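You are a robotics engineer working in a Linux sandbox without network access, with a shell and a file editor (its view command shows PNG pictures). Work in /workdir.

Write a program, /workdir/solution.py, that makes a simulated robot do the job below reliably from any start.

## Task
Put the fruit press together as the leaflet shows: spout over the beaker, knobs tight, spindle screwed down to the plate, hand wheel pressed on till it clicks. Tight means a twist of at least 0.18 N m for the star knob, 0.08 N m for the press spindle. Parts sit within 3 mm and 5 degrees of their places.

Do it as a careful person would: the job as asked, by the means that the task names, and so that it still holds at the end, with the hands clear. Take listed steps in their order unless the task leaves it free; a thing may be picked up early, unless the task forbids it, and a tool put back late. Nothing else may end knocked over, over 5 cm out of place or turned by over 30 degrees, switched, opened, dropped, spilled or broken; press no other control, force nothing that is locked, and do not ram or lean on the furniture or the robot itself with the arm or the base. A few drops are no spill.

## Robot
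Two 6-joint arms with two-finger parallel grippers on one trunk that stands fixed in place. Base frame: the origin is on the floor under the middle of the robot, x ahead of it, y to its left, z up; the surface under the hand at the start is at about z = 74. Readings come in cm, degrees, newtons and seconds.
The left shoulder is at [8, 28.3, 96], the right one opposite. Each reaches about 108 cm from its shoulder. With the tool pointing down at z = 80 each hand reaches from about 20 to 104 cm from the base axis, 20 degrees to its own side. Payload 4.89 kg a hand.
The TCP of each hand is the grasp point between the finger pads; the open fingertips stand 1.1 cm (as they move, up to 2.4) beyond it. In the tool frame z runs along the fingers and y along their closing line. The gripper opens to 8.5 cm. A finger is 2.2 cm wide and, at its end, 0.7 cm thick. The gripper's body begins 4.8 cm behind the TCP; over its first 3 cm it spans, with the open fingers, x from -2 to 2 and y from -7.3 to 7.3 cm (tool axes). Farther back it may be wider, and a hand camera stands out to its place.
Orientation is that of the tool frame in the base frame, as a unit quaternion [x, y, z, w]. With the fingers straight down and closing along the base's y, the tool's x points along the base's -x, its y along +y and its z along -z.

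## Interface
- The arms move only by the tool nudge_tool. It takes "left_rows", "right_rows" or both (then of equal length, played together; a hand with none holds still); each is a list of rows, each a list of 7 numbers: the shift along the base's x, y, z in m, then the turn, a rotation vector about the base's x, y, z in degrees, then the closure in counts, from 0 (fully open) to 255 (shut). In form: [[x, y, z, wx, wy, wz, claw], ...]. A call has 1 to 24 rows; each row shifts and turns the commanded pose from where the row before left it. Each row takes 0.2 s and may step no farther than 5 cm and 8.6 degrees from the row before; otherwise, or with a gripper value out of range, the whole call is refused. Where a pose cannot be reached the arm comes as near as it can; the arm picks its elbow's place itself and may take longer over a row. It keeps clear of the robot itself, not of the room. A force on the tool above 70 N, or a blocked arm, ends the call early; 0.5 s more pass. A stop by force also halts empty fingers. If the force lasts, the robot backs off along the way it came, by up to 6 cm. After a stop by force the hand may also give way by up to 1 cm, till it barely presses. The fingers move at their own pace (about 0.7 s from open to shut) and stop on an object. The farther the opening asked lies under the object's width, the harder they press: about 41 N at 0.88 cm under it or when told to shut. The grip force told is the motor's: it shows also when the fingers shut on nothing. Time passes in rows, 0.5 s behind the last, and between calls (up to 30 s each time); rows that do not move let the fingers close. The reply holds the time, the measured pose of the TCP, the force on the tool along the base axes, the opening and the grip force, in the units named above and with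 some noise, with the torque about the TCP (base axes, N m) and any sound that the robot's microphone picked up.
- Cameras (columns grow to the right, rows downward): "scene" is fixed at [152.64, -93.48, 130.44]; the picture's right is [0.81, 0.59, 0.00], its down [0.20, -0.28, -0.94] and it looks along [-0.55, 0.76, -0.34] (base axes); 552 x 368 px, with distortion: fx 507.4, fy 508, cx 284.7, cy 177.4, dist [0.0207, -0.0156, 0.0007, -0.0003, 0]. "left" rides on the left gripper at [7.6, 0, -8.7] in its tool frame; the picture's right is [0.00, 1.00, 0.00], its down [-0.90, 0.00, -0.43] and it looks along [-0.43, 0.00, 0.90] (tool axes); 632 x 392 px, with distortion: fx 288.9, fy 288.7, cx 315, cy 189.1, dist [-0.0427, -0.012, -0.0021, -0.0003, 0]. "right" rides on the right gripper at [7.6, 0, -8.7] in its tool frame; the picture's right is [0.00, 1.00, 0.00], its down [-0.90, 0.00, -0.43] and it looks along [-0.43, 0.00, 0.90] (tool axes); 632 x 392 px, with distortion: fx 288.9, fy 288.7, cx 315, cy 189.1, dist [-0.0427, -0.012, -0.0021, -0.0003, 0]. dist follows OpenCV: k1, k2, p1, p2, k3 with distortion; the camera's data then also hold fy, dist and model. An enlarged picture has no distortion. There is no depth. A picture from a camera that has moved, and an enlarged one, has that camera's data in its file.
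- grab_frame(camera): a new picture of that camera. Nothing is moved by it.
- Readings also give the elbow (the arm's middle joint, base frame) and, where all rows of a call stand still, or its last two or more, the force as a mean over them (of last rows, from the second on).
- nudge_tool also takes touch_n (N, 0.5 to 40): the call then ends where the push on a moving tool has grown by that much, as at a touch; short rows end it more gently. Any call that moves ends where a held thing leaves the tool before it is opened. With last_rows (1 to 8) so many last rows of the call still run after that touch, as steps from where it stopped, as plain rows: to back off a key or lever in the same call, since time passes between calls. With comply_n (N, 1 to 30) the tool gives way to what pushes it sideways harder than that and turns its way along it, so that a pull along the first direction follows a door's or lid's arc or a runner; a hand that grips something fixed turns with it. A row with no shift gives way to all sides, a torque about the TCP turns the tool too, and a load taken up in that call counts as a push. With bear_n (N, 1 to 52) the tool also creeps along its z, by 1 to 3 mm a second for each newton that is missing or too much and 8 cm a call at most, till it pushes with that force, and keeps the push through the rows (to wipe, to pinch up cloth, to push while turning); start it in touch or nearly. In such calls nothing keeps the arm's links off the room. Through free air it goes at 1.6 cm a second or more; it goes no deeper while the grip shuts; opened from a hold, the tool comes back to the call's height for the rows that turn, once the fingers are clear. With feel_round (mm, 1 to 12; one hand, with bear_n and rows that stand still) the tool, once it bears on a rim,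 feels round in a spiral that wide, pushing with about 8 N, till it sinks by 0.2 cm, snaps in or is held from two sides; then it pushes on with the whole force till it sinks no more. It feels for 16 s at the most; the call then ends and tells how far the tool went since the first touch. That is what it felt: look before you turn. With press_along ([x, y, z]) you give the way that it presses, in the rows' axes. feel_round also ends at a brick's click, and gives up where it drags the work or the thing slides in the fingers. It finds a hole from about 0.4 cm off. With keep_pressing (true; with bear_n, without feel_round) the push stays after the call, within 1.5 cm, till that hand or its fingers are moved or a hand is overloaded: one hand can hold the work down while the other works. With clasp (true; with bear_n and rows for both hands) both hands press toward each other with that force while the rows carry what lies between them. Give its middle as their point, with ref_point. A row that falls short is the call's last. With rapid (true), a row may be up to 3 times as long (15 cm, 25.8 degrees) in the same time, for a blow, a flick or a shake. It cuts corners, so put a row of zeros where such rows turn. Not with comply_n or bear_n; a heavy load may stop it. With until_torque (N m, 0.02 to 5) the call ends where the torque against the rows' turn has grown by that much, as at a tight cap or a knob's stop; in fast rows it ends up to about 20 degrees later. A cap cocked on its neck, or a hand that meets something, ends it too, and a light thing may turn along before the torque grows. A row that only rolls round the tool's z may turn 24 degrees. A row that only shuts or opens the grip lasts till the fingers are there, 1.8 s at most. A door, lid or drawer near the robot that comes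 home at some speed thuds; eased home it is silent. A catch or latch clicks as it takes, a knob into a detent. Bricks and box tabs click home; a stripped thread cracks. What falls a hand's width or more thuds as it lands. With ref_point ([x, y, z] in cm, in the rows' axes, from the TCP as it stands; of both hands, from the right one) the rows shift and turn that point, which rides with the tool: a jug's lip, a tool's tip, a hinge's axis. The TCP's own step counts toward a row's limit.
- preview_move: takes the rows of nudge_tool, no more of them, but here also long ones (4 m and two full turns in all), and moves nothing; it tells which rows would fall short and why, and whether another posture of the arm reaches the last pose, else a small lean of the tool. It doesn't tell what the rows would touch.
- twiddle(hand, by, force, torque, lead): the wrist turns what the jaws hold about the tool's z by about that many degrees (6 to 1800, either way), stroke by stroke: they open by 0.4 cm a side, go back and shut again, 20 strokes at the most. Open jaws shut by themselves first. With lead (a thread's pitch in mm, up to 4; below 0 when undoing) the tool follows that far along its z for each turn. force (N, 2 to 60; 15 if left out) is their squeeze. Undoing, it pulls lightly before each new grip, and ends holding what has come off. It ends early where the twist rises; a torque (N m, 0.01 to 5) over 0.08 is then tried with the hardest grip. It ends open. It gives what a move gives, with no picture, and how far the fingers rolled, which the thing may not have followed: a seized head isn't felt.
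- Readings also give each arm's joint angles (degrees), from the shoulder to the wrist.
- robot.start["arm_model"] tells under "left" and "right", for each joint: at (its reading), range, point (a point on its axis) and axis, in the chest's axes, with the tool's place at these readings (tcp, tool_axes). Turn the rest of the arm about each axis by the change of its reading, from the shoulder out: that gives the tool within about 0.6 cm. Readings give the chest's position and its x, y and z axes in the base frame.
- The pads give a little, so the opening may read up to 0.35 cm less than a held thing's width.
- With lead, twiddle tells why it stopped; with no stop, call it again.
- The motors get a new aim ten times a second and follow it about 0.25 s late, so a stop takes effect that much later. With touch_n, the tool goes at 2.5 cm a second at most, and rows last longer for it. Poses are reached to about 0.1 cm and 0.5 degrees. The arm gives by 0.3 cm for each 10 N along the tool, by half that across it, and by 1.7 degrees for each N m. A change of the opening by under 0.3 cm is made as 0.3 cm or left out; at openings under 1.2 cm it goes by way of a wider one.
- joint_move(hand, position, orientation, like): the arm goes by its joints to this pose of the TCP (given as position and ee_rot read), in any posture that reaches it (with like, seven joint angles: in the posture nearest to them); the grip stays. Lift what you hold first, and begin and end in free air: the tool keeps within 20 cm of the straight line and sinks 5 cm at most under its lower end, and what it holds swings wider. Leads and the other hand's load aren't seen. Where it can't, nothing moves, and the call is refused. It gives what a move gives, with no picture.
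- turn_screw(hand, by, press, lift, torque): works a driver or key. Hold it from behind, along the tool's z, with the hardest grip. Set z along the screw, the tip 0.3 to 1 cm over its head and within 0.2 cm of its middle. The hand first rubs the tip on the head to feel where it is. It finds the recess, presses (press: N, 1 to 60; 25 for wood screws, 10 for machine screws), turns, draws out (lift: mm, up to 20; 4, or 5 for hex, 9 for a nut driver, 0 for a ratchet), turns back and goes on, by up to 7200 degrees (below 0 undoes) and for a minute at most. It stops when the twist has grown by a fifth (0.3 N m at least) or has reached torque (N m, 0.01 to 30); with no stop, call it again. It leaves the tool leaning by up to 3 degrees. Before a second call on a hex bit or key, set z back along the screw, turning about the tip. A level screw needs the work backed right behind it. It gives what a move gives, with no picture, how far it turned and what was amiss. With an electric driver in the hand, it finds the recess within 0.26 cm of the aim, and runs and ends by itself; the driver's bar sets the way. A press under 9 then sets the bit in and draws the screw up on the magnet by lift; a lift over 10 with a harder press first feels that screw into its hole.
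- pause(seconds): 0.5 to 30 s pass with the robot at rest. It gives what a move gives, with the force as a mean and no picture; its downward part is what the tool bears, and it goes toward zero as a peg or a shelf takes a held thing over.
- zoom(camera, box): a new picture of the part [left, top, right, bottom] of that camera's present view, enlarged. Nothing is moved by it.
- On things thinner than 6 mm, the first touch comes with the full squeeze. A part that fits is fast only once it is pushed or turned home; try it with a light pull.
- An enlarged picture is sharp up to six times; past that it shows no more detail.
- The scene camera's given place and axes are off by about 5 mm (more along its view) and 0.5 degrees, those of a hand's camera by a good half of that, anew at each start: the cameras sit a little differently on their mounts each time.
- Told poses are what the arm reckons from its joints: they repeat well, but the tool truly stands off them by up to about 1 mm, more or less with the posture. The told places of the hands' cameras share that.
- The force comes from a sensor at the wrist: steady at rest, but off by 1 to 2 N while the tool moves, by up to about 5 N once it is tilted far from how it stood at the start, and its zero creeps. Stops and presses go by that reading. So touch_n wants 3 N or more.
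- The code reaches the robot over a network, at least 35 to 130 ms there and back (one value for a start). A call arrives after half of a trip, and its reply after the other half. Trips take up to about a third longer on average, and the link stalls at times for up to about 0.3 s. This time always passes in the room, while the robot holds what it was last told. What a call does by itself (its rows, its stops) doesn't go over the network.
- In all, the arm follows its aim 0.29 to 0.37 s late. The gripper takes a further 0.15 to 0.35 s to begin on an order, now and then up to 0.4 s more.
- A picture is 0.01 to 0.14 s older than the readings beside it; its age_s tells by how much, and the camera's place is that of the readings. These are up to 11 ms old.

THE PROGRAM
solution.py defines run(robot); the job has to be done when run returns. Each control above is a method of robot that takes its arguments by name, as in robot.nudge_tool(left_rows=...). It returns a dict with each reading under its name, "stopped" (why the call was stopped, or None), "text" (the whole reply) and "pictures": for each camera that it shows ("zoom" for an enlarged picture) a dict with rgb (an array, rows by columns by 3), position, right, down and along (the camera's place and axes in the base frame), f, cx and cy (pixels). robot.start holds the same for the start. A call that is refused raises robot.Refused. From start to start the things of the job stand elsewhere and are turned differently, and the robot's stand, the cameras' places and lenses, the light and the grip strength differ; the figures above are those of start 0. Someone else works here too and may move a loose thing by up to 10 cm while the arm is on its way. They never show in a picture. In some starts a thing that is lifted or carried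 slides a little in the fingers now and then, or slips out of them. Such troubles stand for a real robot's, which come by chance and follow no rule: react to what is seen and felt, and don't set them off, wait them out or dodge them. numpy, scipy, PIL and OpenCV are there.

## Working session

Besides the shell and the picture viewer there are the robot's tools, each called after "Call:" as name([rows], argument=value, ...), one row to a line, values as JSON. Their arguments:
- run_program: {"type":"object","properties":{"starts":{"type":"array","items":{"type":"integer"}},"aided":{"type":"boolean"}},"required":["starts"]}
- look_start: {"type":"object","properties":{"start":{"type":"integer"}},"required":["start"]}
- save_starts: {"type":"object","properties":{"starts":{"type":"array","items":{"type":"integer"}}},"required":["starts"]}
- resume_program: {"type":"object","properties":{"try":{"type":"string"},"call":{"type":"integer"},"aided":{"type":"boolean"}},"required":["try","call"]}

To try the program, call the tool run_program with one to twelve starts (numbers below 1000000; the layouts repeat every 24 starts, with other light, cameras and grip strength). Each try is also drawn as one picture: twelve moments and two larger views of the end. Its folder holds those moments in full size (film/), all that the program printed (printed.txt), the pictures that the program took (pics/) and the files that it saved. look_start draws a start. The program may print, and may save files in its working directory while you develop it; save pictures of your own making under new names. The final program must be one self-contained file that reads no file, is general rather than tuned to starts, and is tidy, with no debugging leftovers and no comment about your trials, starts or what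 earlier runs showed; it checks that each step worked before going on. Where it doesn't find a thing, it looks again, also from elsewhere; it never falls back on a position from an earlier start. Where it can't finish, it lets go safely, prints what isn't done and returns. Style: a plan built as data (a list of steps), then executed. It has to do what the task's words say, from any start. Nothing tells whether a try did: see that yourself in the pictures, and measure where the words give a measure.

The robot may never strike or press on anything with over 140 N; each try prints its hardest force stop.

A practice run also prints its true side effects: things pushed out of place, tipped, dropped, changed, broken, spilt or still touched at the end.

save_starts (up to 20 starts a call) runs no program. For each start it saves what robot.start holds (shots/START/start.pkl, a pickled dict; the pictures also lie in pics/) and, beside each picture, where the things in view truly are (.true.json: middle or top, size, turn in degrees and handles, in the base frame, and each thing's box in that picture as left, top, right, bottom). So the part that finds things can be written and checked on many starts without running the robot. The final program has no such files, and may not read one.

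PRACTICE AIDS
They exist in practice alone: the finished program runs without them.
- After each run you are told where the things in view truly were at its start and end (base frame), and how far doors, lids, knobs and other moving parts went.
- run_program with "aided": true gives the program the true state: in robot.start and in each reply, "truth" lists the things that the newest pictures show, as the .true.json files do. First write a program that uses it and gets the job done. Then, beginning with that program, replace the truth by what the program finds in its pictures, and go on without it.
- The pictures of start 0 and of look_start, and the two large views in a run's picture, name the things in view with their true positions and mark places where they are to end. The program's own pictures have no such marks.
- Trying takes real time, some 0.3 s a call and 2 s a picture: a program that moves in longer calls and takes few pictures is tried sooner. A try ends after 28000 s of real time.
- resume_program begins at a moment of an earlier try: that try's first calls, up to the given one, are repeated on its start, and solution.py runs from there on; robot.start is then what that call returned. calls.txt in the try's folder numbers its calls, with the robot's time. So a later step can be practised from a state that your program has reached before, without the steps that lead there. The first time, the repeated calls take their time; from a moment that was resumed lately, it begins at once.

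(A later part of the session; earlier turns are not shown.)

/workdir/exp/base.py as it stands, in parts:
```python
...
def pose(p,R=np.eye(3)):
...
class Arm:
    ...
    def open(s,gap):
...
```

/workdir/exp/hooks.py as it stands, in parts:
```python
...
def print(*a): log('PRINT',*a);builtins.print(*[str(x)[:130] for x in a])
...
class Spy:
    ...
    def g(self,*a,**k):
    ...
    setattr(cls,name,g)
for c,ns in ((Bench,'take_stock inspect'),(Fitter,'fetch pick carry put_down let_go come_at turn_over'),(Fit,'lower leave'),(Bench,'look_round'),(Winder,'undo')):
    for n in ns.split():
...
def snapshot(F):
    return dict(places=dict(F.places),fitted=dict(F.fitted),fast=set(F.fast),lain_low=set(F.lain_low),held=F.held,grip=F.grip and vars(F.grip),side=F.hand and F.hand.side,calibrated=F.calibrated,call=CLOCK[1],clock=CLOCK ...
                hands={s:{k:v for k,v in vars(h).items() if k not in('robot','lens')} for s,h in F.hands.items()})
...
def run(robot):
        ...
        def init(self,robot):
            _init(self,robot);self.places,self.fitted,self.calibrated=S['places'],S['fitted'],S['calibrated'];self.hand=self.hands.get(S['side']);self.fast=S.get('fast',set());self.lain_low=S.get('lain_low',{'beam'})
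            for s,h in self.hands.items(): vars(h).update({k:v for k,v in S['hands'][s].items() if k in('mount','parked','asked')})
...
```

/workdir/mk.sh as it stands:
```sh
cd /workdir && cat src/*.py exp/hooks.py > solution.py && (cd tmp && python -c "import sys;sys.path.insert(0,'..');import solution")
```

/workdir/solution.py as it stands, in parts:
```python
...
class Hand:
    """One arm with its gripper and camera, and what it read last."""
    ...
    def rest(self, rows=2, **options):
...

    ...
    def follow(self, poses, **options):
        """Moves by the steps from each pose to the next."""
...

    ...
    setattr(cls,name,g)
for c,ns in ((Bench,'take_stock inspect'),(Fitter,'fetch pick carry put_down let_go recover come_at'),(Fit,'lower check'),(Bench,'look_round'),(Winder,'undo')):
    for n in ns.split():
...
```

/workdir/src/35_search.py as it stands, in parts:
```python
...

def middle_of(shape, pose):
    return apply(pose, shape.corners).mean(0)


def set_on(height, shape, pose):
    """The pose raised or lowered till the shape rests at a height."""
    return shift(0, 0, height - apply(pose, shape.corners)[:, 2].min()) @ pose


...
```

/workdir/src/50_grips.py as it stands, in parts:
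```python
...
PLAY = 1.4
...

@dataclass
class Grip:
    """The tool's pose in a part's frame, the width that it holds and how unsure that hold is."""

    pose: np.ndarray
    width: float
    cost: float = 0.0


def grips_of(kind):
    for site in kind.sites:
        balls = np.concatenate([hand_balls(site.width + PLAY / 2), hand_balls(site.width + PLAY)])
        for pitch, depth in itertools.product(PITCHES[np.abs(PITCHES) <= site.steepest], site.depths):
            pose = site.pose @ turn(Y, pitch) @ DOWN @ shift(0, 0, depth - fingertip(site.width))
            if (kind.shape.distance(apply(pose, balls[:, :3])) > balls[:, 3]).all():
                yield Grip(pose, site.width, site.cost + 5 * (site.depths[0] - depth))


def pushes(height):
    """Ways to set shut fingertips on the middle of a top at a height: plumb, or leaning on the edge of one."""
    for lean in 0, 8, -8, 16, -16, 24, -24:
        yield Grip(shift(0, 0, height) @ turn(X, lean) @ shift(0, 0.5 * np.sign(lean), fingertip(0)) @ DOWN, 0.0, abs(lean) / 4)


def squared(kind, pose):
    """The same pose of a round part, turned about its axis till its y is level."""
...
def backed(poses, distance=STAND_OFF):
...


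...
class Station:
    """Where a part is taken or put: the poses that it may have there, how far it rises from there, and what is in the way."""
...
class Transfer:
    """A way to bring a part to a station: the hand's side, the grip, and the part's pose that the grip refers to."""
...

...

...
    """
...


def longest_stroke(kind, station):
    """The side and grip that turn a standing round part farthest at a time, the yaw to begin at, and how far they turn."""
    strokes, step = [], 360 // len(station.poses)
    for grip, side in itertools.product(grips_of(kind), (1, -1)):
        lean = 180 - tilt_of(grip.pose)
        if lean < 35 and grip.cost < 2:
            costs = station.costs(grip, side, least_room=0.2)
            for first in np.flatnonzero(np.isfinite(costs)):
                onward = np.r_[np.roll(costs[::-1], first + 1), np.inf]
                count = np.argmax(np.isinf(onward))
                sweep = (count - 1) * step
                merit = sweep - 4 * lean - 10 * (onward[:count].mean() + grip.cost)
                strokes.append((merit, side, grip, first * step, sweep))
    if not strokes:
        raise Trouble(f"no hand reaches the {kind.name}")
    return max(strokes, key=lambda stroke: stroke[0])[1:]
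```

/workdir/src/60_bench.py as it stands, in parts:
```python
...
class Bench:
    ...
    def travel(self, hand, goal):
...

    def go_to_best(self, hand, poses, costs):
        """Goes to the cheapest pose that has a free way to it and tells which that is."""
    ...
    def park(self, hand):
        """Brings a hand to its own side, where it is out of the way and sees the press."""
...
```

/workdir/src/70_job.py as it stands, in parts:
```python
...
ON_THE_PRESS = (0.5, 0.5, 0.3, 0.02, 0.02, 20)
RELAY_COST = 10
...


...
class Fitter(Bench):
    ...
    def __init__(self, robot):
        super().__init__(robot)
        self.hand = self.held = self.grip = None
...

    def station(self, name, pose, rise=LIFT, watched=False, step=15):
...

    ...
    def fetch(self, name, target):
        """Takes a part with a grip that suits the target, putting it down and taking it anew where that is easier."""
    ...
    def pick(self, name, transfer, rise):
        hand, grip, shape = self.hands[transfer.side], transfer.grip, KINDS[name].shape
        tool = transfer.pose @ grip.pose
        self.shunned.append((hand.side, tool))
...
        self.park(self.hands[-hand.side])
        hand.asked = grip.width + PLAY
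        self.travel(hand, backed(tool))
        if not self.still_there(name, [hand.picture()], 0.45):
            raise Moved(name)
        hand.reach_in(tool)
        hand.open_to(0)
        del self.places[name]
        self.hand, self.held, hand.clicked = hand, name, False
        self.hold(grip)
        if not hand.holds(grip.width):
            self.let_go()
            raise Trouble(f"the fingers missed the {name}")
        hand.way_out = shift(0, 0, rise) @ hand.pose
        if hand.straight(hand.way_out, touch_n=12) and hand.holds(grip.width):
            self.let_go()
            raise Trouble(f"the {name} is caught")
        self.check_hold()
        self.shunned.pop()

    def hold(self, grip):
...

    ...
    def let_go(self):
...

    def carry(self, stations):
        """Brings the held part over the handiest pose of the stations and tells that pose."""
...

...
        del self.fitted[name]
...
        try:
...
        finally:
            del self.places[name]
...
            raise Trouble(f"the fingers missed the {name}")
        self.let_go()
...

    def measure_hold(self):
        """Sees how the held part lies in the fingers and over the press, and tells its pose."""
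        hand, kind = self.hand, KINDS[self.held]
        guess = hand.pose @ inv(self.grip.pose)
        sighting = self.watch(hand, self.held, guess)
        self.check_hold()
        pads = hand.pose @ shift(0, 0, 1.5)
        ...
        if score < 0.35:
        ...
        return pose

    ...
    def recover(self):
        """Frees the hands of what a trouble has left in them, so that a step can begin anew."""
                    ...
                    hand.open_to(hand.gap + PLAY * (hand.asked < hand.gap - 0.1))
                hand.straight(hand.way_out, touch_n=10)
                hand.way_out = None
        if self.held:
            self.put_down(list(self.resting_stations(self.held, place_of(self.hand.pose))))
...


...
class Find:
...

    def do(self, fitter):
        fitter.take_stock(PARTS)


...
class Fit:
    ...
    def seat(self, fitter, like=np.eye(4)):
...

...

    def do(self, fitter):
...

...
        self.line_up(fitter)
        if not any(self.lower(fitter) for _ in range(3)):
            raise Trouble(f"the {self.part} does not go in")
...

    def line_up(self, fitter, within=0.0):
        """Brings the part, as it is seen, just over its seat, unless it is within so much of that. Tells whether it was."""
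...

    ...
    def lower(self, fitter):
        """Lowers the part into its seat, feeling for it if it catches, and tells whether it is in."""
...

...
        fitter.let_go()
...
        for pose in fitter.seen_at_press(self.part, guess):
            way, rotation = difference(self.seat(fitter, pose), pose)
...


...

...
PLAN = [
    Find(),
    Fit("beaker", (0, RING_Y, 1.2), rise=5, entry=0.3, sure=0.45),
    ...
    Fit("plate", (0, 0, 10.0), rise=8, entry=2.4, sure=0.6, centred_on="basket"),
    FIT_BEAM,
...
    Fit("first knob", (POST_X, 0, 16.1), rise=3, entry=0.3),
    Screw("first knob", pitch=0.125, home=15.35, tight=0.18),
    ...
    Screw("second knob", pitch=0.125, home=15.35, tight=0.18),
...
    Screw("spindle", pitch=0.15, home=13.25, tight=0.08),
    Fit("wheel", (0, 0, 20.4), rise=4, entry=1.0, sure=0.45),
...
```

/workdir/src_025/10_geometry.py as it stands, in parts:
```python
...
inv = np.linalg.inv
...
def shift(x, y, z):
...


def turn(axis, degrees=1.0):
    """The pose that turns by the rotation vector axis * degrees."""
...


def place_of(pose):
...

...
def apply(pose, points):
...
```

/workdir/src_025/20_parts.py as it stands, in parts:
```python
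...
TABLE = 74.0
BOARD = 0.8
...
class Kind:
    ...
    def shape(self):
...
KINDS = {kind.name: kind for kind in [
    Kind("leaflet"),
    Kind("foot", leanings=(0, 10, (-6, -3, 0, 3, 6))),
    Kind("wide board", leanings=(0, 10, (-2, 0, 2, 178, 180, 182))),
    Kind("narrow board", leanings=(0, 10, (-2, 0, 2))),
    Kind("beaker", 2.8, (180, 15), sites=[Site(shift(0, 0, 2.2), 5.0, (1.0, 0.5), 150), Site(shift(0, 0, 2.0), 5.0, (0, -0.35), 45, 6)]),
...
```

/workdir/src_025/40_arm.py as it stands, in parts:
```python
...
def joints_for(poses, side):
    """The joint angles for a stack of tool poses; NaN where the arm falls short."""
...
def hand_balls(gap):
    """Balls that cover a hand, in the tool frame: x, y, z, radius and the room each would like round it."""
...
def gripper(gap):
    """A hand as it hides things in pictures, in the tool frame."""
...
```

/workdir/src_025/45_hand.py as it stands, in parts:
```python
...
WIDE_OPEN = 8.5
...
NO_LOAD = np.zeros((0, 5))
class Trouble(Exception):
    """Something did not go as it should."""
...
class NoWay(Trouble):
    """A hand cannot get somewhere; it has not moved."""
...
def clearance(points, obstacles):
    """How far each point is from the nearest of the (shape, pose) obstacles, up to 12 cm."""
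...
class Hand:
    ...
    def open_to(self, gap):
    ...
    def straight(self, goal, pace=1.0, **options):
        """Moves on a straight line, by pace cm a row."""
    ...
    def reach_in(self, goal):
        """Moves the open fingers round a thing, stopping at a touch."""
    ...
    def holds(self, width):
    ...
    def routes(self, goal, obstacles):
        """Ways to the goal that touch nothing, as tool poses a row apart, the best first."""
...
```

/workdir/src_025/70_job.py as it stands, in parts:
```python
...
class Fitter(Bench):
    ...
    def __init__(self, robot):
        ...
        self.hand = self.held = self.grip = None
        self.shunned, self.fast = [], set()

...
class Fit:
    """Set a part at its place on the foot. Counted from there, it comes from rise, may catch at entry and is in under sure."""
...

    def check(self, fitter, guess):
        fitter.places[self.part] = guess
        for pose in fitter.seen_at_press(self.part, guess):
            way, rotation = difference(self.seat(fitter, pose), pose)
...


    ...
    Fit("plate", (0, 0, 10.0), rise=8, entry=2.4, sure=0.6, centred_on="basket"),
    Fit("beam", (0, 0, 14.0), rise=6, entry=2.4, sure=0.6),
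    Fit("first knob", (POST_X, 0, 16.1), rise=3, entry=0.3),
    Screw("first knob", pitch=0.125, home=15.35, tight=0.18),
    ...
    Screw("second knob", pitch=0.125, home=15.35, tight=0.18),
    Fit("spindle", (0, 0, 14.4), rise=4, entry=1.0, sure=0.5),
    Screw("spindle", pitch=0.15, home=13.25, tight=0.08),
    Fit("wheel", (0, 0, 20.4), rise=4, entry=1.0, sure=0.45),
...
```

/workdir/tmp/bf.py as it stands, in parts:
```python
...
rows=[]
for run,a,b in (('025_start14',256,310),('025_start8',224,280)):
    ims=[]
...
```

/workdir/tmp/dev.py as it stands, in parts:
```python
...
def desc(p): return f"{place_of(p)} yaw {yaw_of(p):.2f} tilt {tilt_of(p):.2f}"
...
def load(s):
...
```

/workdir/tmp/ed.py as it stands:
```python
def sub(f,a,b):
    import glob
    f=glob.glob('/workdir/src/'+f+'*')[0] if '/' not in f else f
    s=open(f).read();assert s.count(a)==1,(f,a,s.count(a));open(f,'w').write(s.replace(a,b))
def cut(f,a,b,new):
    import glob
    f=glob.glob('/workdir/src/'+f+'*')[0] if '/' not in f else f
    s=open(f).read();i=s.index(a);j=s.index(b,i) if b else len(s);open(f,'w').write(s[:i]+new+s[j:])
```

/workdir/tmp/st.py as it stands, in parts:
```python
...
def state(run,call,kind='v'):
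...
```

View /workdir/tmp/m.png

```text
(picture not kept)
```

```bash
cd /workdir && cp -r src src_025 && cd tmp && python - <<'E'
from ed import *
sub('50','''def longest_stroke(kind, station):''','''def best_handover(kind, station, midair):
    """A grip for the left hand and one for the right that suit a station, and that can hold the part from opposite sides in midair.

    Tells both, the right one also as it lies opposite the left one, and how awkward each pose in midair is.
    """
    middle = shift(*middle_of(kind.shape, np.eye(4)))
    left, right = ([(station.costs(grip, side).min() + grip.cost, grip) for grip in grips_of(kind)] for side in (1, -1))
    pairs = [(first + second, giving, taking) for (first, giving), (second, taking) in itertools.product(left, right)]
    for _, giving, taking in sorted((pair for pair in pairs if np.isfinite(pair[0])), key=lambda pair: pair[0]):
        opposite = Grip(middle @ turn(X, 180) @ inv(middle) @ taking.pose, taking.width)
        balls = hand_balls(taking.width + PLAY)
        if (clearance(apply(opposite.pose, balls[:, :3]), [(gripper(giving.width), giving.pose)]) > balls[:, 3] + 1.5).all():
            costs = midair.costs(giving, 1) + midair.costs(opposite, -1)
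            if np.isfinite(costs.min()):
                return giving, taking, opposite, costs
    raise Trouble(f"the {kind.name} cannot be passed from hand to hand")


def longest_stroke(kind, station):''')
sub('60','''def middle_of(shape, pose):
    return apply(pose, shape.corners).mean(0)


''','')
sub('35','''def set_on(height, shape, pose):''','''def middle_of(shape, pose):
    return apply(pose, shape.corners).mean(0)


def set_on(height, shape, pose):''')
sub('70','''RELAY_COST = 10
''','''RELAY_COST = 10
MIDAIR = np.array([shift(x, 0, TABLE + 42) @ turn(Z, yaw) @ turn(Y, tilt)
                   for x in (55, 62, 69) for yaw in range(0, 360, 15) for tilt in (90, -90)])
''')
sub('70','self.shunned, self.fast = [], set()','self.shunned, self.fast, self.lain_low = [], set(), set()')
sub('70','''        self.shunned.append((hand.side, tool))
''','''        self.shunned.append((hand.side, tool))
        if transfer.pose[2, 3] < TABLE + BOARD + 0.3:
            self.lain_low.add(name)
''')
sub('70','''    def measure_hold(self):''','''    def turn_over(self, name, station):
        """Lifts a fitted part off with the left hand and passes it to the right one, which takes it from the other side."""
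        giving, taking, opposite, costs = best_handover(KINDS[name], station, Station(MIDAIR, 0, station.obstacles))
        self.places[name] = pose = station.poses[station.costs(giving, 1).argmin()]
        del self.fitted[name]
        self.pick(name, Transfer(0, 1, giving, pose), station.rise)
        self.places[name] = pose = MIDAIR[self.go_to_best(self.hand, MIDAIR @ giving.pose, costs)]
        taker = self.hands[-1]
        taker.asked = taking.width + 2 * PLAY
        try:
            self.travel(taker, backed(pose @ opposite.pose))
        finally:
            del self.places[name]
        taker.reach_in(pose @ opposite.pose)
        taker.open_to(0)
        if not taker.holds(taking.width):
            taker.open_to(WIDE_OPEN)
            raise Trouble(f"the fingers missed the {name}")
        self.let_go()
        self.hand, self.held, taker.way_out = taker, name, None
        self.hold(taking)

    def measure_hold(self):''')
cut('70','''    def do(self, fitter):
        fitter.fetch(self.part''','''    def line_up(''','''    def station(self, fitter):
        return fitter.station(self.part, self.seat(fitter), self.rise, watched=True)

    def do(self, fitter):
        fitter.fetch(self.part, self.station(fitter))
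        self.leave(fitter, self.insert(fitter))

    def insert(self, fitter):
        """Brings the held part into its seat and tells its pose there."""
        fitter.carry([self.station(fitter)])
        self.line_up(fitter)
        if not any(self.lower(fitter) for _ in range(3)):
            raise Trouble(f"the {self.part} does not go in")
        return fitter.hand.pose @ inv(fitter.grip.pose)

''')
sub('70','''    def check(self, fitter, guess):
        fitter.places[self.part] = guess
''','''    def leave(self, fitter, inserted):
        """Lets go of the part and sees that it sits right."""
        fitter.let_go()
        fitter.places[self.part] = guess = self.seat(fitter, inserted)
''')
sub('70','''@dataclass
class Screw:''','''@dataclass
class TryThread:
    """The beam's faces look alike, but only one takes the spindle. Try a beam that lay off its rests, and turn it over if need be."""

    beam: Fit
    spindle: Fit

    def __str__(self):
        return "try the beam's thread"

    def done(self, fitter):
        return self.beam.part not in fitter.lain_low

    def do(self, fitter):
        fitter.fetch(self.spindle.part, self.spindle.station(fitter))
        sunk = -self.spindle.insert(fitter)[2, 3] + self.spindle.seat(fitter)[2, 3]
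        fitter.recover()
        if sunk > 0.4:
            fitter.turn_over(self.beam.part, self.beam.station(fitter))
            self.beam.leave(fitter, self.beam.insert(fitter))
        fitter.lain_low.remove(self.beam.part)


@dataclass
class Screw:''')
sub('70','''PLAN = [
''','''FIT_BEAM = Fit("beam", (0, 0, 14.0), rise=6, entry=2.4, sure=0.6)
FIT_SPINDLE = Fit("spindle", (0, 0, 14.4), rise=4, entry=1.0, sure=0.5)
PLAN = [
''')
sub('70','''    Fit("beam", (0, 0, 14.0), rise=6, entry=2.4, sure=0.6),
''','''    FIT_BEAM,
    TryThread(FIT_BEAM, FIT_SPINDLE),
''')
sub('70','''    Fit("spindle", (0, 0, 14.4), rise=4, entry=1.0, sure=0.5),
''','''    FIT_SPINDLE,
''')
H='/workdir/exp/hooks.py'
sub(H,"(Fit,'lower check')","(Fit,'lower leave')")
sub(H,"recover come_at'","come_at turn_over'")
sub(H,"fast=set(F.fast),","fast=set(F.fast),lain_low=set(F.lain_low),")
sub(H,"self.fast=S.get('fast',set())","self.fast=S.get('fast',set());self.lain_low=S.get('lain_low',{'beam'})")
E
grep -h -A14 "hold spindle" ../runs/02[345]*/log.txt | grep " dab " | awk '{print $4}' | sort -n | tr '\n' ' '
cat > ho.py <<'E'
from st import *
for run in ('025_start14','025_start10','025_start19','023_start17','024_start1'):
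    f=[f for f in sorted(glob.glob(f'/workdir/runs/{run}/state*.pkl')) if pickle.load(open(f,'rb'))['step']=='fit the first knob'][0]
    F=state(run,int(f[-8:-4]),'state');s=FIT_BEAM.station(F);t0=time.time()
    try: g,t,o,c=best_handover(KINDS['beam'],s,Station(MIDAIR,0,s.obstacles))
    except Trouble as e: print(run,e,time.time()-t0);continue
    p=MIDAIR[c.argmin()]
    print(run,'%.1fs'%(time.time()-t0),desc(g.pose),'|',desc(t.pose),np.sort(c)[:3],place_of(p))
    print('  ',joints_for((p@g.pose)[None],1).round(),joints_for((p@o.pose)[None],-1).round(),(p@g.pose)[:3,2],(p@o.pose)[:3,2])
    L,R=F.hands[1],F.hands[-1];del F.fitted['beam']
    def put(h,pose,gap): h.pose=pose;h.joints=joints_for(pose[None],h.side)[0];h.gap=h.asked=gap
    def tr(h,goal,obs):
        if not h.routes(goal,obs): raise NoWay('x')
        put(h,goal,h.asked);h.parked=False
    for h in (L,R): h.travel=lambda goal,obs,h=h:tr(h,goal,obs)
    try:
        F.park(R);put(L,shift(0,0,6)@s.poses[s.costs(g,1).argmin()]@g.pose,3);F.hand,F.held=L,'beam';F.hold(g)
        p=MIDAIR[F.go_to_best(L,MIDAIR@g.pose,c)];print('   mid',end='');F.places['beam']=p;R.asked=5.8;F.travel(R,backed(p@o.pose));print(' taker',end='');del F.places['beam']
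        put(R,p@o.pose,3);put(L,backed(p@g.pose),4.4);L.load=NO_LOAD;F.hand=R;F.hold(t);F.carry([FIT_BEAM.station(F)]);print(' carried')
    except Trouble as e: print(' FAIL',e)
E
python ho.py
```

```text
-0.61 -0.60 -0.58 -0.57 -0.57 -0.54 -0.07 -0.06 -0.04 -0.04 -0.03 -0.03 -0.03 -0.02 -0.01 -0.00 -0.00 0.02 0.03 0.04 0.05 0.05 0.05 0.08 0.14 0.66 0.79 025_start14 2.6s [-2.5    0.     2.171] yaw 180.00 tilt 180.00 | [2.119 0.    2.121] yaw 180.00 tilt 165.00 [25.824 26.253 26.987] [ 55.   0. 116.]
   [[ 5. 35. 58.  3. 25.  0.]] [[ 11.  11. 122. 201.  44. 164.]] [-0.5   -0.866 -0.   ] [ 0.483  0.837 -0.259]
   mid taker carried
025_start10 2.6s [2.881 0.    2.121] yaw 180.00 tilt 165.00 | [-2.5    0.     2.171] yaw 180.00 tilt 180.00 [24.191 25.32  26.175] [ 55.   0. 116.]
   [[   6.   26.   65.   34.   28. -150.]] [[ 10.  23. 121. 234.  40.   0.]] [-0.483 -0.837 -0.259] [0.5   0.866 0.   ]
   mid taker carried
025_start19 2.8s [2.5   0.    2.171] yaw 180.00 tilt 180.00 | [-2.881  0.     2.121] yaw 180.00 tilt 165.00 [25.655 25.709 26.902] [ 55.   0. 116.]
   [[ 5. 36. 64. 10. 25.  0.]] [[ 11.   6. 119. 193.  44. 164.]] [-0.5   -0.866 -0.   ] [ 0.483  0.837 -0.259]
   mid taker carried
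023_start17 2.2s [2.119 0.    2.121] yaw 180.00 tilt 165.00 | [-2.881  0.     2.121] yaw 180.00 tilt 165.00 [21.85  22.023 22.033] [ 62.   0. 116.]
   [[ 5. 37. 55. 35. 29. 29.]] [[ 10.  14. 109. 190.  42. 163.]] [-0.483 -0.837 -0.259] [ 0.483  0.837 -0.259]
   mid taker carried
024_start1 2.5s [-2.881  0.     2.121] yaw 180.00 tilt 165.00 | [2.5   0.    2.171] yaw 180.00 tilt 180.00 [25.662 25.669 27.357] [ 62.   0. 116.]
   [[  8.  12. 111. 190.  41. 162.]] [[ 6. 47. 45.  2. 24. -0.]] [ 0.483 -0.837 -0.259] [-0.5    0.866  0.   ]
   mid taker carried
```

```bash
cd /workdir/tmp && python - <<'E'
from ed import *
sub('70','''                hand.straight(hand.way_out, touch_n=10)
                hand.way_out = None
''','''                if hand.straight(hand.way_out, touch_n=12) and self.held and hand is self.hand:
                    self.let_go()
                hand.way_out = None
''')
sub('70','sunk = -self.spindle.insert(fitter)[2, 3] + self.spindle.seat(fitter)[2, 3]','sunk = self.spindle.seat(fitter)[2, 3] - self.spindle.insert(fitter)[2, 3]')
E
cd .. && sh mk.sh; sed -n 278,283p runs/025_start14/calls.txt | cut -c1-100
```

```text
278 459.9 s zoom
279 460.1 s zoom
280 461.9 s pause
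281 462.3 s preview_move
282 466.0 s nudge_tool
283 466.1 s zoom
```

Call:
resume_program(try="runs/025_start14", call=280, aided=true)

```text
start 14: the program ran to its end; ended at 1169 s after 423 calls; force stops 0; side effects: none; picture: runs/026_start14/film.png
truly, at the start (base frame, cm): fruit press foot middle [71.0, 0.4, 82.2], turned -1.0 degrees; juice beaker middle [89.4, 23.8, 76.3], turned -137.0 degrees; juice pan middle [65.7, -20.0, 76.1], turned -89.0 degrees; press basket middle [84.2, -20.0, 78.3], turned -140.0 degrees; pressing plate middle [69.2, 23.6, 76.4], turned 9.0 degrees; cross beam middle [54.3, 27.2, 74.7], turned 92.0 degrees; star knob middle [77.5, 18.8, 75.8], turned 90.0 degrees; star knob middle [83.7, 33.0, 75.8], turned 73.0 degrees; press spindle middle [82.4, 16.5, 76.0], turned -176.0 degrees; hand wheel middle [68.5, 38.0, 76.0], turned 30.0 degrees; fruit press leaflet middle [43.0, 4.6, 87.3], turned 90.0 degrees; press beam board middle [73.0, 26.0, 75.6], turned 90.0 degrees; press basket board middle [72.6, -19.5, 74.4], turned 92.0 degrees
truly, at the end (base frame, cm): fruit press foot middle [71.2, 0.5, 82.2], turned 2.0 degrees; juice beaker middle [71.4, -6.2, 76.9], turned -119.0 degrees; juice pan middle [71.3, 2.1, 79.6], turned 2.0 degrees; press basket middle [71.1, 3.7, 82.9], turned -69.0 degrees; pressing plate middle [71.1, 3.8, 85.6], turned 14.0 degrees; cross beam middle [71.1, 3.7, 88.7], turned -178.0 degrees; star knob middle [62.7, 3.5, 90.4], turned 73.0 degrees; star knob middle [79.6, 4.0, 90.4], turned 47.0 degrees; press spindle middle [71.1, 3.7, 91.3], turned -177.0 degrees; hand wheel middle [71.1, 3.7, 95.7], turned -59.0 degrees; press basket board middle [72.6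, -19.5, 74.4], turned 91.0 degrees; press beam board middle [73.0, 26.0, 75.6], turned 90.0 degrees; kitchen scale middle [68.0, 75.0, 90.9], turned -90.0 degrees
The fruit press is put together.
```

```bash
cd /workdir/tmp; python lg.py 026_start14 280 362 | cut -c1-135 | grep -v "fit foot\|fit spindle" | sed 's/ M \[[^]]*\] q [-0-9. ]*//' ; grep "tighten" ../runs/026_start14/log.txt | cut -c1-150
```

```text
280 RESUME fit the first knob 461.9
283 ===== try the beam's thread real 602 cpu 1
283 fetch spindle
283 pick spindle cost 11.0 side 1 pitch 75 w 2.96 gc 0.0
285 . l 12 [83.89 14.14 82.51] g 4.44 0 F [-0.4 -0.2 1.4]
287 . l 5 {'touch_n': 4} [83.81 14.84 77.71] g 4.44 0 F [0. -0.1 0.8]
288 . l 1 [83.81 14.84 77.72] g 2.95 45 F [-0.2 0.1 1.3]
289 . l 4 {'touch_n': 12} [83.88 14.79 81.67] g 2.95 45 F [-0.5 0.1 -1.1]
289 carry
291 . l 24 [70.48 4.85 99.05] g 2.95 45 F [-1.1 -3.9 1.2]
292 . l 1 [70.5 4.86 99.06] g 2.95 45 F [-0.7 -4. 1.]
293 . l 1 [70.5 4.86 99.06] g 2.95 45 F [-1. -4.3 1.6]
295 hold spindle t0.2 ERR [0.01 -0.01 0.] tt 1 foot ERR [0.1 -0.04 0.] tt 0 dyaw 0.3
296 . l 1 [70.5 4.86 99.06] g 2.95 45 F [-0.8 -4.3 1.4]
297 . l 3 {'touch_n': 6} [70.29 4.79 96.87] g 2.95 45 F [-0.5 -3.9 1.3]
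297 lower
298 . l 1 [70.3 4.79 96.88] g 2.95 45 F [-1.1 -3.9 1.5]
300 hold spindle t0.5 ERR [-0. 0.08 -0.02] tt 0 foot ERR [0.03 0.01 0.] tt 0 dyaw 0.1
301 . l 4 [70.41 4.85 96.55] g 2.95 45 F [-1.3 -3.9 1.1]
302 . l 11 {'touch_n': 4} [70.35 4.77 94.36] g 2.95 45 F [-1.3 -3.9 1.]
302 dab -0.59 [-0.02 -0.04 -0.59]
303 . l 4 [70.35 4.77 94.36] g 2.95 45 F [-0.7 -4. 1.4]
304 . l 5 {'touch_n': 12} [70.57 4.9 99.03] g 2.95 45 F [-1.1 -4. 1.]
304 put_down
304 carry
306 . l 21 [69.7 19.63 81.84] g 2.95 45 F [-0.7 0.1 -0.3]
307 . l 20 {'touch_n': 4} [69.7 19.64 77.74] g 2.95 45 F [-1. -0.4 1.4]stopped in row 17 (left hand): T
307 let_go
308 . l 1 [69.7 19.64 77.73] g 4.33 0 F [-1.3 -0.3 0.7]
309 . l 4 [70.18 19.7 82.68] g 4.35 0 F [-0.7 -0.2 0.5]
309 inspect spindle
309 look_round spindle
311 . l 4 [70.73 22.86 93.98] g 8.53 0 F [-1.4 -1. 0.3]
314 . l 11 [76.13 14.52 92.13] g 8.53 0 F [-0.5 2.2 0.]
315 settle spindle sc 0.71 [63.46 19.57 75.31] y-5.8 t80.9 ERR [0.04 0.11 -0.05] tt 82
315 turn_over beam
315 pick beam cost 0.0 side 1 pitch 0 w 3.0 gc 2.5
317 . l 13 [68.54 3.75 95.17] g 4.44 0 F [-0.9 -0.5 0.7]
318 fit beam 1 sc 0.71 moved [0.01 0.03 -0.04] [0.01 0.5 0.03] ERR [-0. 0.04 -0.04] tt 180 dyaw 0.2
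319 . l 5 {'touch_n': 4} [68.63 3.76 90.2] g 4.44 0 F [-0.3 -0.4 0.6]
320 . l 1 [68.64 3.78 90.19] g 3.0 45 F [0.1 -0.5 1.]
321 . l 6 {'touch_n': 12} [68.62 3.78 96.21] g 3.0 44 F [0. -0.2 -2.1]
323 . l 17 [56.17 1.9 118.57] g 3.0 44 F [-3.8 -0.4 -1.5]
325 . r 24 [54.71 -5.49 114.9] g 5.8 0 F [1.2 -2.9 1.6]
326 . r 2 [52.21 -4.84 115.15] g 5.8 0 F [1.2 -3.1 1.6]
327 . r 5 {'touch_n': 4} [54.6 -0.64 113.91] g 5.8 0 F [1.1 -3. 1.8]
328 . r 1 [54.62 -0.66 113.92] g 3.0 45 F [1.4 -4.1 1.7]
328 let_go
329 . l 1 [56.08 1.85 118.47] g 4.44 0 F [-3.4 -0.7 1.1]
330 . l 4 [58.63 6.15 118.51] g 4.44 0 F [-3.9 -0.7 0.8]
330 carry
332 . l 24 [67.26 32.13 113.69] g 8.53 0 F [-2.6 -3.1 1.]
333 . l 5 [68.54 37.52 114.02] g 8.53 0 F [-1.2 -3.6 1.4]
335 . r 24 [73.8 3.98 111.3] g 3.0 44 F [-1. -1.1 -1.3]
336 . r 5 [73.23 3.71 96.13] g 3.0 45 F [-1. -1.1 -1.2]
337 . r 1 [73.23 3.71 96.13] g 3.0 45 F [-0.7 -0.9 -1.4]
339 fit beam 2 sc 0.74 moved [0.03 -0.03 -0.08] [3.91 -3.29 -0.3] ERR [0.06 -0.03 0.01] tt 1 dyaw -0.2
339 hold beam t4.0 ERR [0.06 -0.03 0.01] tt 1 dyaw -0.2 foot ERR [0.05 -0. 0.] tt 0 dyaw 0.7
340 . r 2 [73.06 3.81 96.11] g 3.0 45 F [-0.8 -0.9 -1.5]
341 . r 3 {'touch_n': 6} [73.19 3.86 93.66] g 3.0 45 F [-0.9 -1.9 -1.5]
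341 lower
342 . r 1 [73.2 3.85 93.68] g 3.0 45 F [-1. -1.8 -1.3]
344 fit beam 2 sc 0.72 moved [0. 0.01 -0.01] [0.05 0.02 -0.07] ERR [0.04 -0.01 0.02] tt 4 dyaw -0.2
344 hold beam t0.2 ERR [0.04 -0.01 0.02] tt 4 dyaw -0.2 foot ERR [0.04 0. 0.] tt 0 dyaw 0.7
345 . r 4 [73.09 3.9 93.27] g 3.0 45 F [-1.1 -1. -1.1]
346 . r 18 {'touch_n': 4} [73.08 3.8 91.67] g 3.0 45 F [-1.1 -2.3 -2.2]stopped in row 10 (right hand)
346 dab 1.40 [-0.03 -0.06 1.4]
347 . r 2 {'bear_n': 8, 'feel_round': 4, 'press_along': [0, 0, -1]} [73.08 3.84 90.17] g 3.04 45 F [2.9 13.4 6.]
347 leave
347 let_go
348 . r 1 [73.07 3.87 90.17] g 4.44 0 F [-0.6 -1.3 0.4]
349 . r 4 [71.72 3.33 94.46] g 4.44 0 F [-0.8 -1.5 -0.1]
350 . r 1 [71.73 3.34 94.46] g 4.44 0 F [-0.7 -1.4 0.1]
352 fit beam 2 sc 0.72 moved [-0.01 0.1 -0.02] [1.73 0.15 2.39] ERR [0.15 0.08 -0.02] tt 0 dyaw 0.1
353 ===== fit the first knob real 921 cpu 20
353 fetch first knob
353 pick first knob cost 0.6 side 1 pitch 0 w 3.5 gc 0.0
355 . r 14 [73.59 -29.84 114.12] g 8.48 0 F [1. -0.7 0.8]
357 . l 21 [83.71 33.14 82.56] g 4.91 0 F [-0.2 -0.3 0.9]
358 fit knob 1 sc 0.87 moved [0.04 -0.08 -0.] [0.02 0.02 0.39] ERR [0.02 0.03 -0.06] tt 0
359 . l 5 {'touch_n': 4} [83.72 33.14 77.55] g 4.91 0 F [-0.1 -0.1 1.1]
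360 . l 1 [83.72 33.15 77.58] g 3.44 44 F [-0.1 -0.4 1.]
361 . l 4 {'touch_n': 12} [83.69 33.13 81.56] g 3.44 44 F [-0.2 -0.6 0.9]
361 carry
[450 762s] tighten at 6.02 turns sweep 330 pitch 0 True 0.28 0.28 0.15 0.35 0.43 0.46 0.52 0.59 0.62
[561 934s] tighten at 6.03 turns sweep 330 pitch 0 True -0.01 0.03 0.1 0.17 0.17 0.15 0.34 0.28 0.24 0.1 0.05 0.5 0.4 0.65 0.64 0.72
[661 1093s] tighten at 5.98 turns sweep 330 pitch 0 True 0.08 0.14 0.1 0.12 0.15 0.21 0.29 0.46 0.63
```

Call:
resume_program(try="runs/025_start8", call=249, aided=true)

```text
start 8: the program ran to its end; ended at 1100 s after 351 calls; force stops 0; side effects: none; picture: runs/027_start8/film.png
truly, at the start (base frame, cm): fruit press foot middle [78.4, 0.2, 82.2], turned 95.0 degrees; juice beaker middle [102.2, 26.6, 75.7], turned -165.0 degrees; juice pan middle [71.6, -20.5, 76.1], turned 90.0 degrees; press basket middle [92.5, -25.9, 78.3], turned 143.0 degrees; pressing plate middle [72.2, 21.5, 76.4], turned 87.0 degrees; cross beam middle [64.2, 27.4, 76.3], turned 87.0 degrees; star knob middle [87.1, 17.6, 75.8], turned -63.0 degrees; star knob middle [84.0, 31.5, 75.8], turned -44.0 degrees; press spindle middle [81.2, 20.3, 76.0], turned -19.0 degrees; hand wheel middle [73.1, 36.0, 76.2], turned 160.0 degrees; fruit press leaflet middle [49.1, -9.5, 87.3], turned 91.0 degrees; press beam board middle [77.0, 26.7, 75.6], turned 87.0 degrees; press basket board middle [78.0, -20.5, 74.4], turned 90.0 degrees; kitchen scale tare button middle [64.4, 69.5, 91.9], slid to -0.0 (shut 0.0, open 0.2)
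truly, at the end (base frame, cm): fruit press foot middle [78.4, 0.2, 82.2], turned 95.0 degrees; juice beaker middle [85.0, 0.8, 76.9], turned -156.0 degrees; juice pan middle [76.6, 0.0, 79.6], turned 96.0 degrees; press basket middle [74.8, -0.2, 82.9], turned -161.0 degrees; pressing plate middle [74.9, -0.1, 85.6], turned 102.0 degrees; cross beam middle [85.3, 8.4, 79.2], turned 12.0 degrees; star knob middle [87.1, 17.6, 75.8], turned -63.0 degrees; star knob middle [65.1, 11.8, 75.0], turned -60.0 degrees; press spindle middle [83.9, 11.0, 77.0], turned 139.0 degrees; hand wheel middle [73.1, 36.0, 76.2], turned 160.0 degrees; press beam board middle [77.0, 26.7, 75.6], turned 87.0 degrees; press basket board middle [78.0, -20.5, 74.4], turned 90.0 degrees
truly, parts that move: kitchen scale tare button slides from 0 (shut) to 2 (open) mm: -0 at the start, -0 to -0 on the way, -0 at the end
fit the first knob: the foot is not where it was seen
fit the first knob: the foot is not where it was seen
fit the first knob: the foot is not where it was seen
fit the first knob: the foot is not where it was seen
fit the first knob: the foot is not where it was seen
fit the first knob: the foot is not where it was seen
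Not done: fit the first knob; screw the first knob tight; fit the second knob; screw the second knob tight; fit the spindle; screw the spind
```

```bash
cd /workdir/tmp && python lg.py 027_start8 262 290 | cut -c1-235 | grep -v "fit foot\|fit spindle" | sed 's/ q [-0-9. ]*/ /' | cut -c1-170; grep "fit foot 1" ../runs/027_start8/log.txt | cut -c1-40 | head -12
```

```text
262 . l 1 [74.17 -0.66 99.93] g 2.92 48 F [-0.9 -0.8 0.2] M [-0.03 0.01 0.03] 
264 hold spindle t0.2 ERR [0.07 0.07 0.1] tt 1 foot ERR [0.13 0.12 0.] tt 0 dyaw 0.4
265 . l 1 [74.26 -0.59 99.9] g 2.92 47 F [-1.1 -1. 0.1] M [0.01 -0.03 0.04] 
266 . l 3 {'touch_n': 6} [74.19 -0.6 97.8] g 2.92 48 F [-0.8 -1.3 -0.3] M [0.05 -0.02 0.08] 
266 lower
267 . l 1 [74.18 -0.6 97.8] g 2.92 48 F [-0.8 -1.1 -0.3] M [0.03 -0.02 0.06] 
269 hold spindle t0.4 ERR [0.11 0.06 0.18] tt 1 foot ERR [0.14 0.12 0.] tt 0 dyaw 0.4
270 . l 4 [74.28 -0.53 97.41] g 2.92 47 F [-1.2 -1. -0.2] M [0.01 -0.06 0.03] 
271 . l 11 {'touch_n': 4} [74.15 -0.61 95.9] g 2.92 48 F [-1. -1. 1.3] M [0.08 -0.11 0.] stopped in row 10 (left hand): TOUCH
271 dab 0.14 [-0.06 -0.04 0.14]
272 . l 4 [74.15 -0.61 95.9] g 2.92 48 F [-0.9 -1.5 1.1] M [0.12 -0.08 0.06] 
273 . l 5 {'touch_n': 12} [74.17 -0.68 99.99] g 2.92 47 F [-1.4 -1. -3.2] M [0.05 -0.12 0.] 
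273 put_down
273 carry
275 . l 24 [82.56 13.38 81.19] g 2.92 47 F [1.3 1.7 6.1] M [0.04 0.02 0.17] 
276 . l 1 [82.55 13.39 81.17] g 2.92 48 F [1.3 1.6 6.] M [0.04 0.03 0.16] 
277 . l 18 {'touch_n': 4} [82.49 13.37 77.12] g 2.92 48 F [1. 0.4 0.8] M [0.29 0.1 0.01] stopped in row 16 (left hand): TOUCH
277 let_go
278 . l 1 [82.5 13.36 77.15] g 4.36 0 F [0.7 0.1 2.1] M [0.18 0.13 -0.04] 
279 . l 4 [81. 15.91 81.1] g 4.36 0 F [0.4 -0.3 2.1] M [0.23 0.09 0.] 
279 inspect spindle
279 look_round spindle
281 . l 5 [79.83 18.02 93.08] g 8.52 0 F [-0.1 -0.2 1.6] M [0.12 0.01 0.02] 
284 . l 14 [80.66 6.35 93.25] g 8.52 0 F [-0.8 -0.4 0.1] M [0.04 -0.12 -0.04] 
285 settle spindle sc 0.45 [86.14 6.82 74.96] y27.8 t88.0 ERR [0.29 -0.64 -1.9] tt 127
285 settle spindle sc 0.44 [86.15 6.84 74.49] y25.1 t80.9 ERR [0.31 -0.67 -1.87] tt 127
285 settle spindle sc 0.32 [88.36 15.54 74.84] y-6.8 t67.3 ERR [0.73 4.32 -0.59] tt 127
286 ===== fit the first knob real 726 cpu 19
286 fetch first knob
286 pick first knob cost 0.3 side 1 pitch 0 w 3.5 gc 0.0
288 . l 24 [83.98 31.41 82.66] g 4.91 0 F [-0.1 0.1 0.5] M [0. -0.01 0.02] 
289 fit knob 1 sc 0.90 moved [-0.01 0. -0.01] [0.01 0.02 0.28] ERR [-0.09 0.01 0.03] tt 0
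290 . l 6 {'touch_n': 4} [83.92 31.62 77.71] g 4.91 0 F [-0.6 -0.1 0.8] M [0.01 -0.1 0.02] 
[264 431s]   fit foot 1 sc 0.67 moved [-
[264 431s]   fit foot 1 sc 0.68 moved [ 
[269 435s]   fit foot 1 sc 0.70 moved [-
[269 435s]   fit foot 1 sc 0.66 moved [ 
[297 497s]   fit foot 1 sc 0.35 moved [-
[297 497s]   fit foot 1 sc 0.39 moved [0
[354 608s]   fit foot 1 sc 0.35 moved [-
[354 608s]   fit foot 1 sc 0.41 moved [0
[405 710s]   fit foot 1 sc 0.33 moved [-
[405 710s]   fit foot 1 sc 0.36 moved [0
[456 811s]   fit foot 1 sc 0.36 moved [-
[456 811s]   fit foot 1 sc 0.41 moved [0
```

```bash
cd /workdir && sed -n 269,273p runs/027_start8/calls.txt; wc -l runs/027_start8/calls.txt; cat src/*.py > solution.py && cat >> solution.py <<'E'

def run(robot):
    h=Hand(robot,'left',1);h.asked=0
    def z():
        t=robot.grab_frame(camera='scene')['truth'];return [(x['name'][:11],x['centre'][2]) for x in t if x['name'] in('cross beam','press spindle')]
    axis=shift(75.2,-0.1,0);total=0
    for a in (0,10,15,20,25,30):
        total+=a
        if a: h.follow([axis@turn(Z,b)@inv(axis)@h.pose for b in np.linspace(0,a,6)])
        p=h.pose;h.rest(3);f=h.force
        h.straight(shift(0,0,.8)@p,.2);h.rest(3);r=z();print(total,(h.force-f).round(1),r)
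        if dict(r)['cross beam']<88.9: return
        h.straight(p,.2)
E
```

```text
269 435.5 s zoom
270 437.9 s nudge_tool
271 440.4 s nudge_tool
272 441.9 s nudge_tool
273 444.1 s nudge_tool
600 runs/027_start8/calls.txt
```

Call:
resume_program(try="runs/027_start8", call=271, aided=true)

```text
start 8: the program ran to its end; ended at 452 s after 11 calls; force stops 0; side effects: press spindle is still touched; picture: runs/028_start8/film.png
truly, at the start (base frame, cm): fruit press foot middle [78.4, 0.2, 82.2], turned 95.0 degrees; juice beaker middle [102.2, 26.6, 75.7], turned -165.0 degrees; juice pan middle [71.6, -20.5, 76.1], turned 90.0 degrees; press basket middle [92.5, -25.9, 78.3], turned 143.0 degrees; pressing plate middle [72.2, 21.5, 76.4], turned 87.0 degrees; cross beam middle [64.2, 27.4, 76.3], turned 87.0 degrees; star knob middle [87.1, 17.6, 75.8], turned -63.0 degrees; star knob middle [84.0, 31.5, 75.8], turned -44.0 degrees; press spindle middle [81.2, 20.3, 76.0], turned -19.0 degrees; hand wheel middle [73.1, 36.0, 76.2], turned 160.0 degrees; fruit press leaflet middle [49.1, -9.5, 87.3], turned 91.0 degrees; press beam board middle [77.0, 26.7, 75.6], turned 87.0 degrees; press basket board middle [78.0, -20.5, 74.4], turned 90.0 degrees; kitchen scale tare button middle [64.4, 69.5, 91.9], slid to -0.0 (shut 0.0, open 0.2)
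truly, at the end (base frame, cm): fruit press foot middle [78.4, 0.2, 82.2], turned 95.0 degrees; juice beaker middle [85.0, 0.8, 76.9], turned -156.0 degrees; juice pan middle [76.8, 0.1, 79.6], turned 95.0 degrees; press basket middle [75.3, -0.1, 82.9], turned -167.0 degrees; pressing plate middle [75.2, -0.3, 85.6], turned 95.0 degrees; cross beam middle [75.2, -0.1, 88.7], turned -84.0 degrees; star knob middle [87.1, 17.6, 75.8], turned -63.0 degrees; star knob middle [84.0, 31.5, 75.8], turned -44.0 degrees; press spindle middle [75.2, -0.1, 93.3], turned -156.0 degrees; hand wheel middle [73.1, 36.0, 76.2], turned 160.0 degrees; fruit press leaflet middle [49.1, -9.5, 87.3], turned 91.0 degrees; press basket board middle [78.0, -20.5, 74.4], turned 90.0 degrees; press beam board middle [77.0, 26.7, 75.6], turned 87.0 degrees
truly, parts that move: kitchen scale tare button slides from 0 (shut) to 2 (open) mm: -0 at the start, -0 to -0 on the way, -0 at the end
0 [-0.1  0.2 -4.2] [('cross beam', 89.4), ('press spind', 93.2)]
10 [ 0.9 -0.6  2.1] [('cross beam', 88.7), ('press spind', 93.3)]
```

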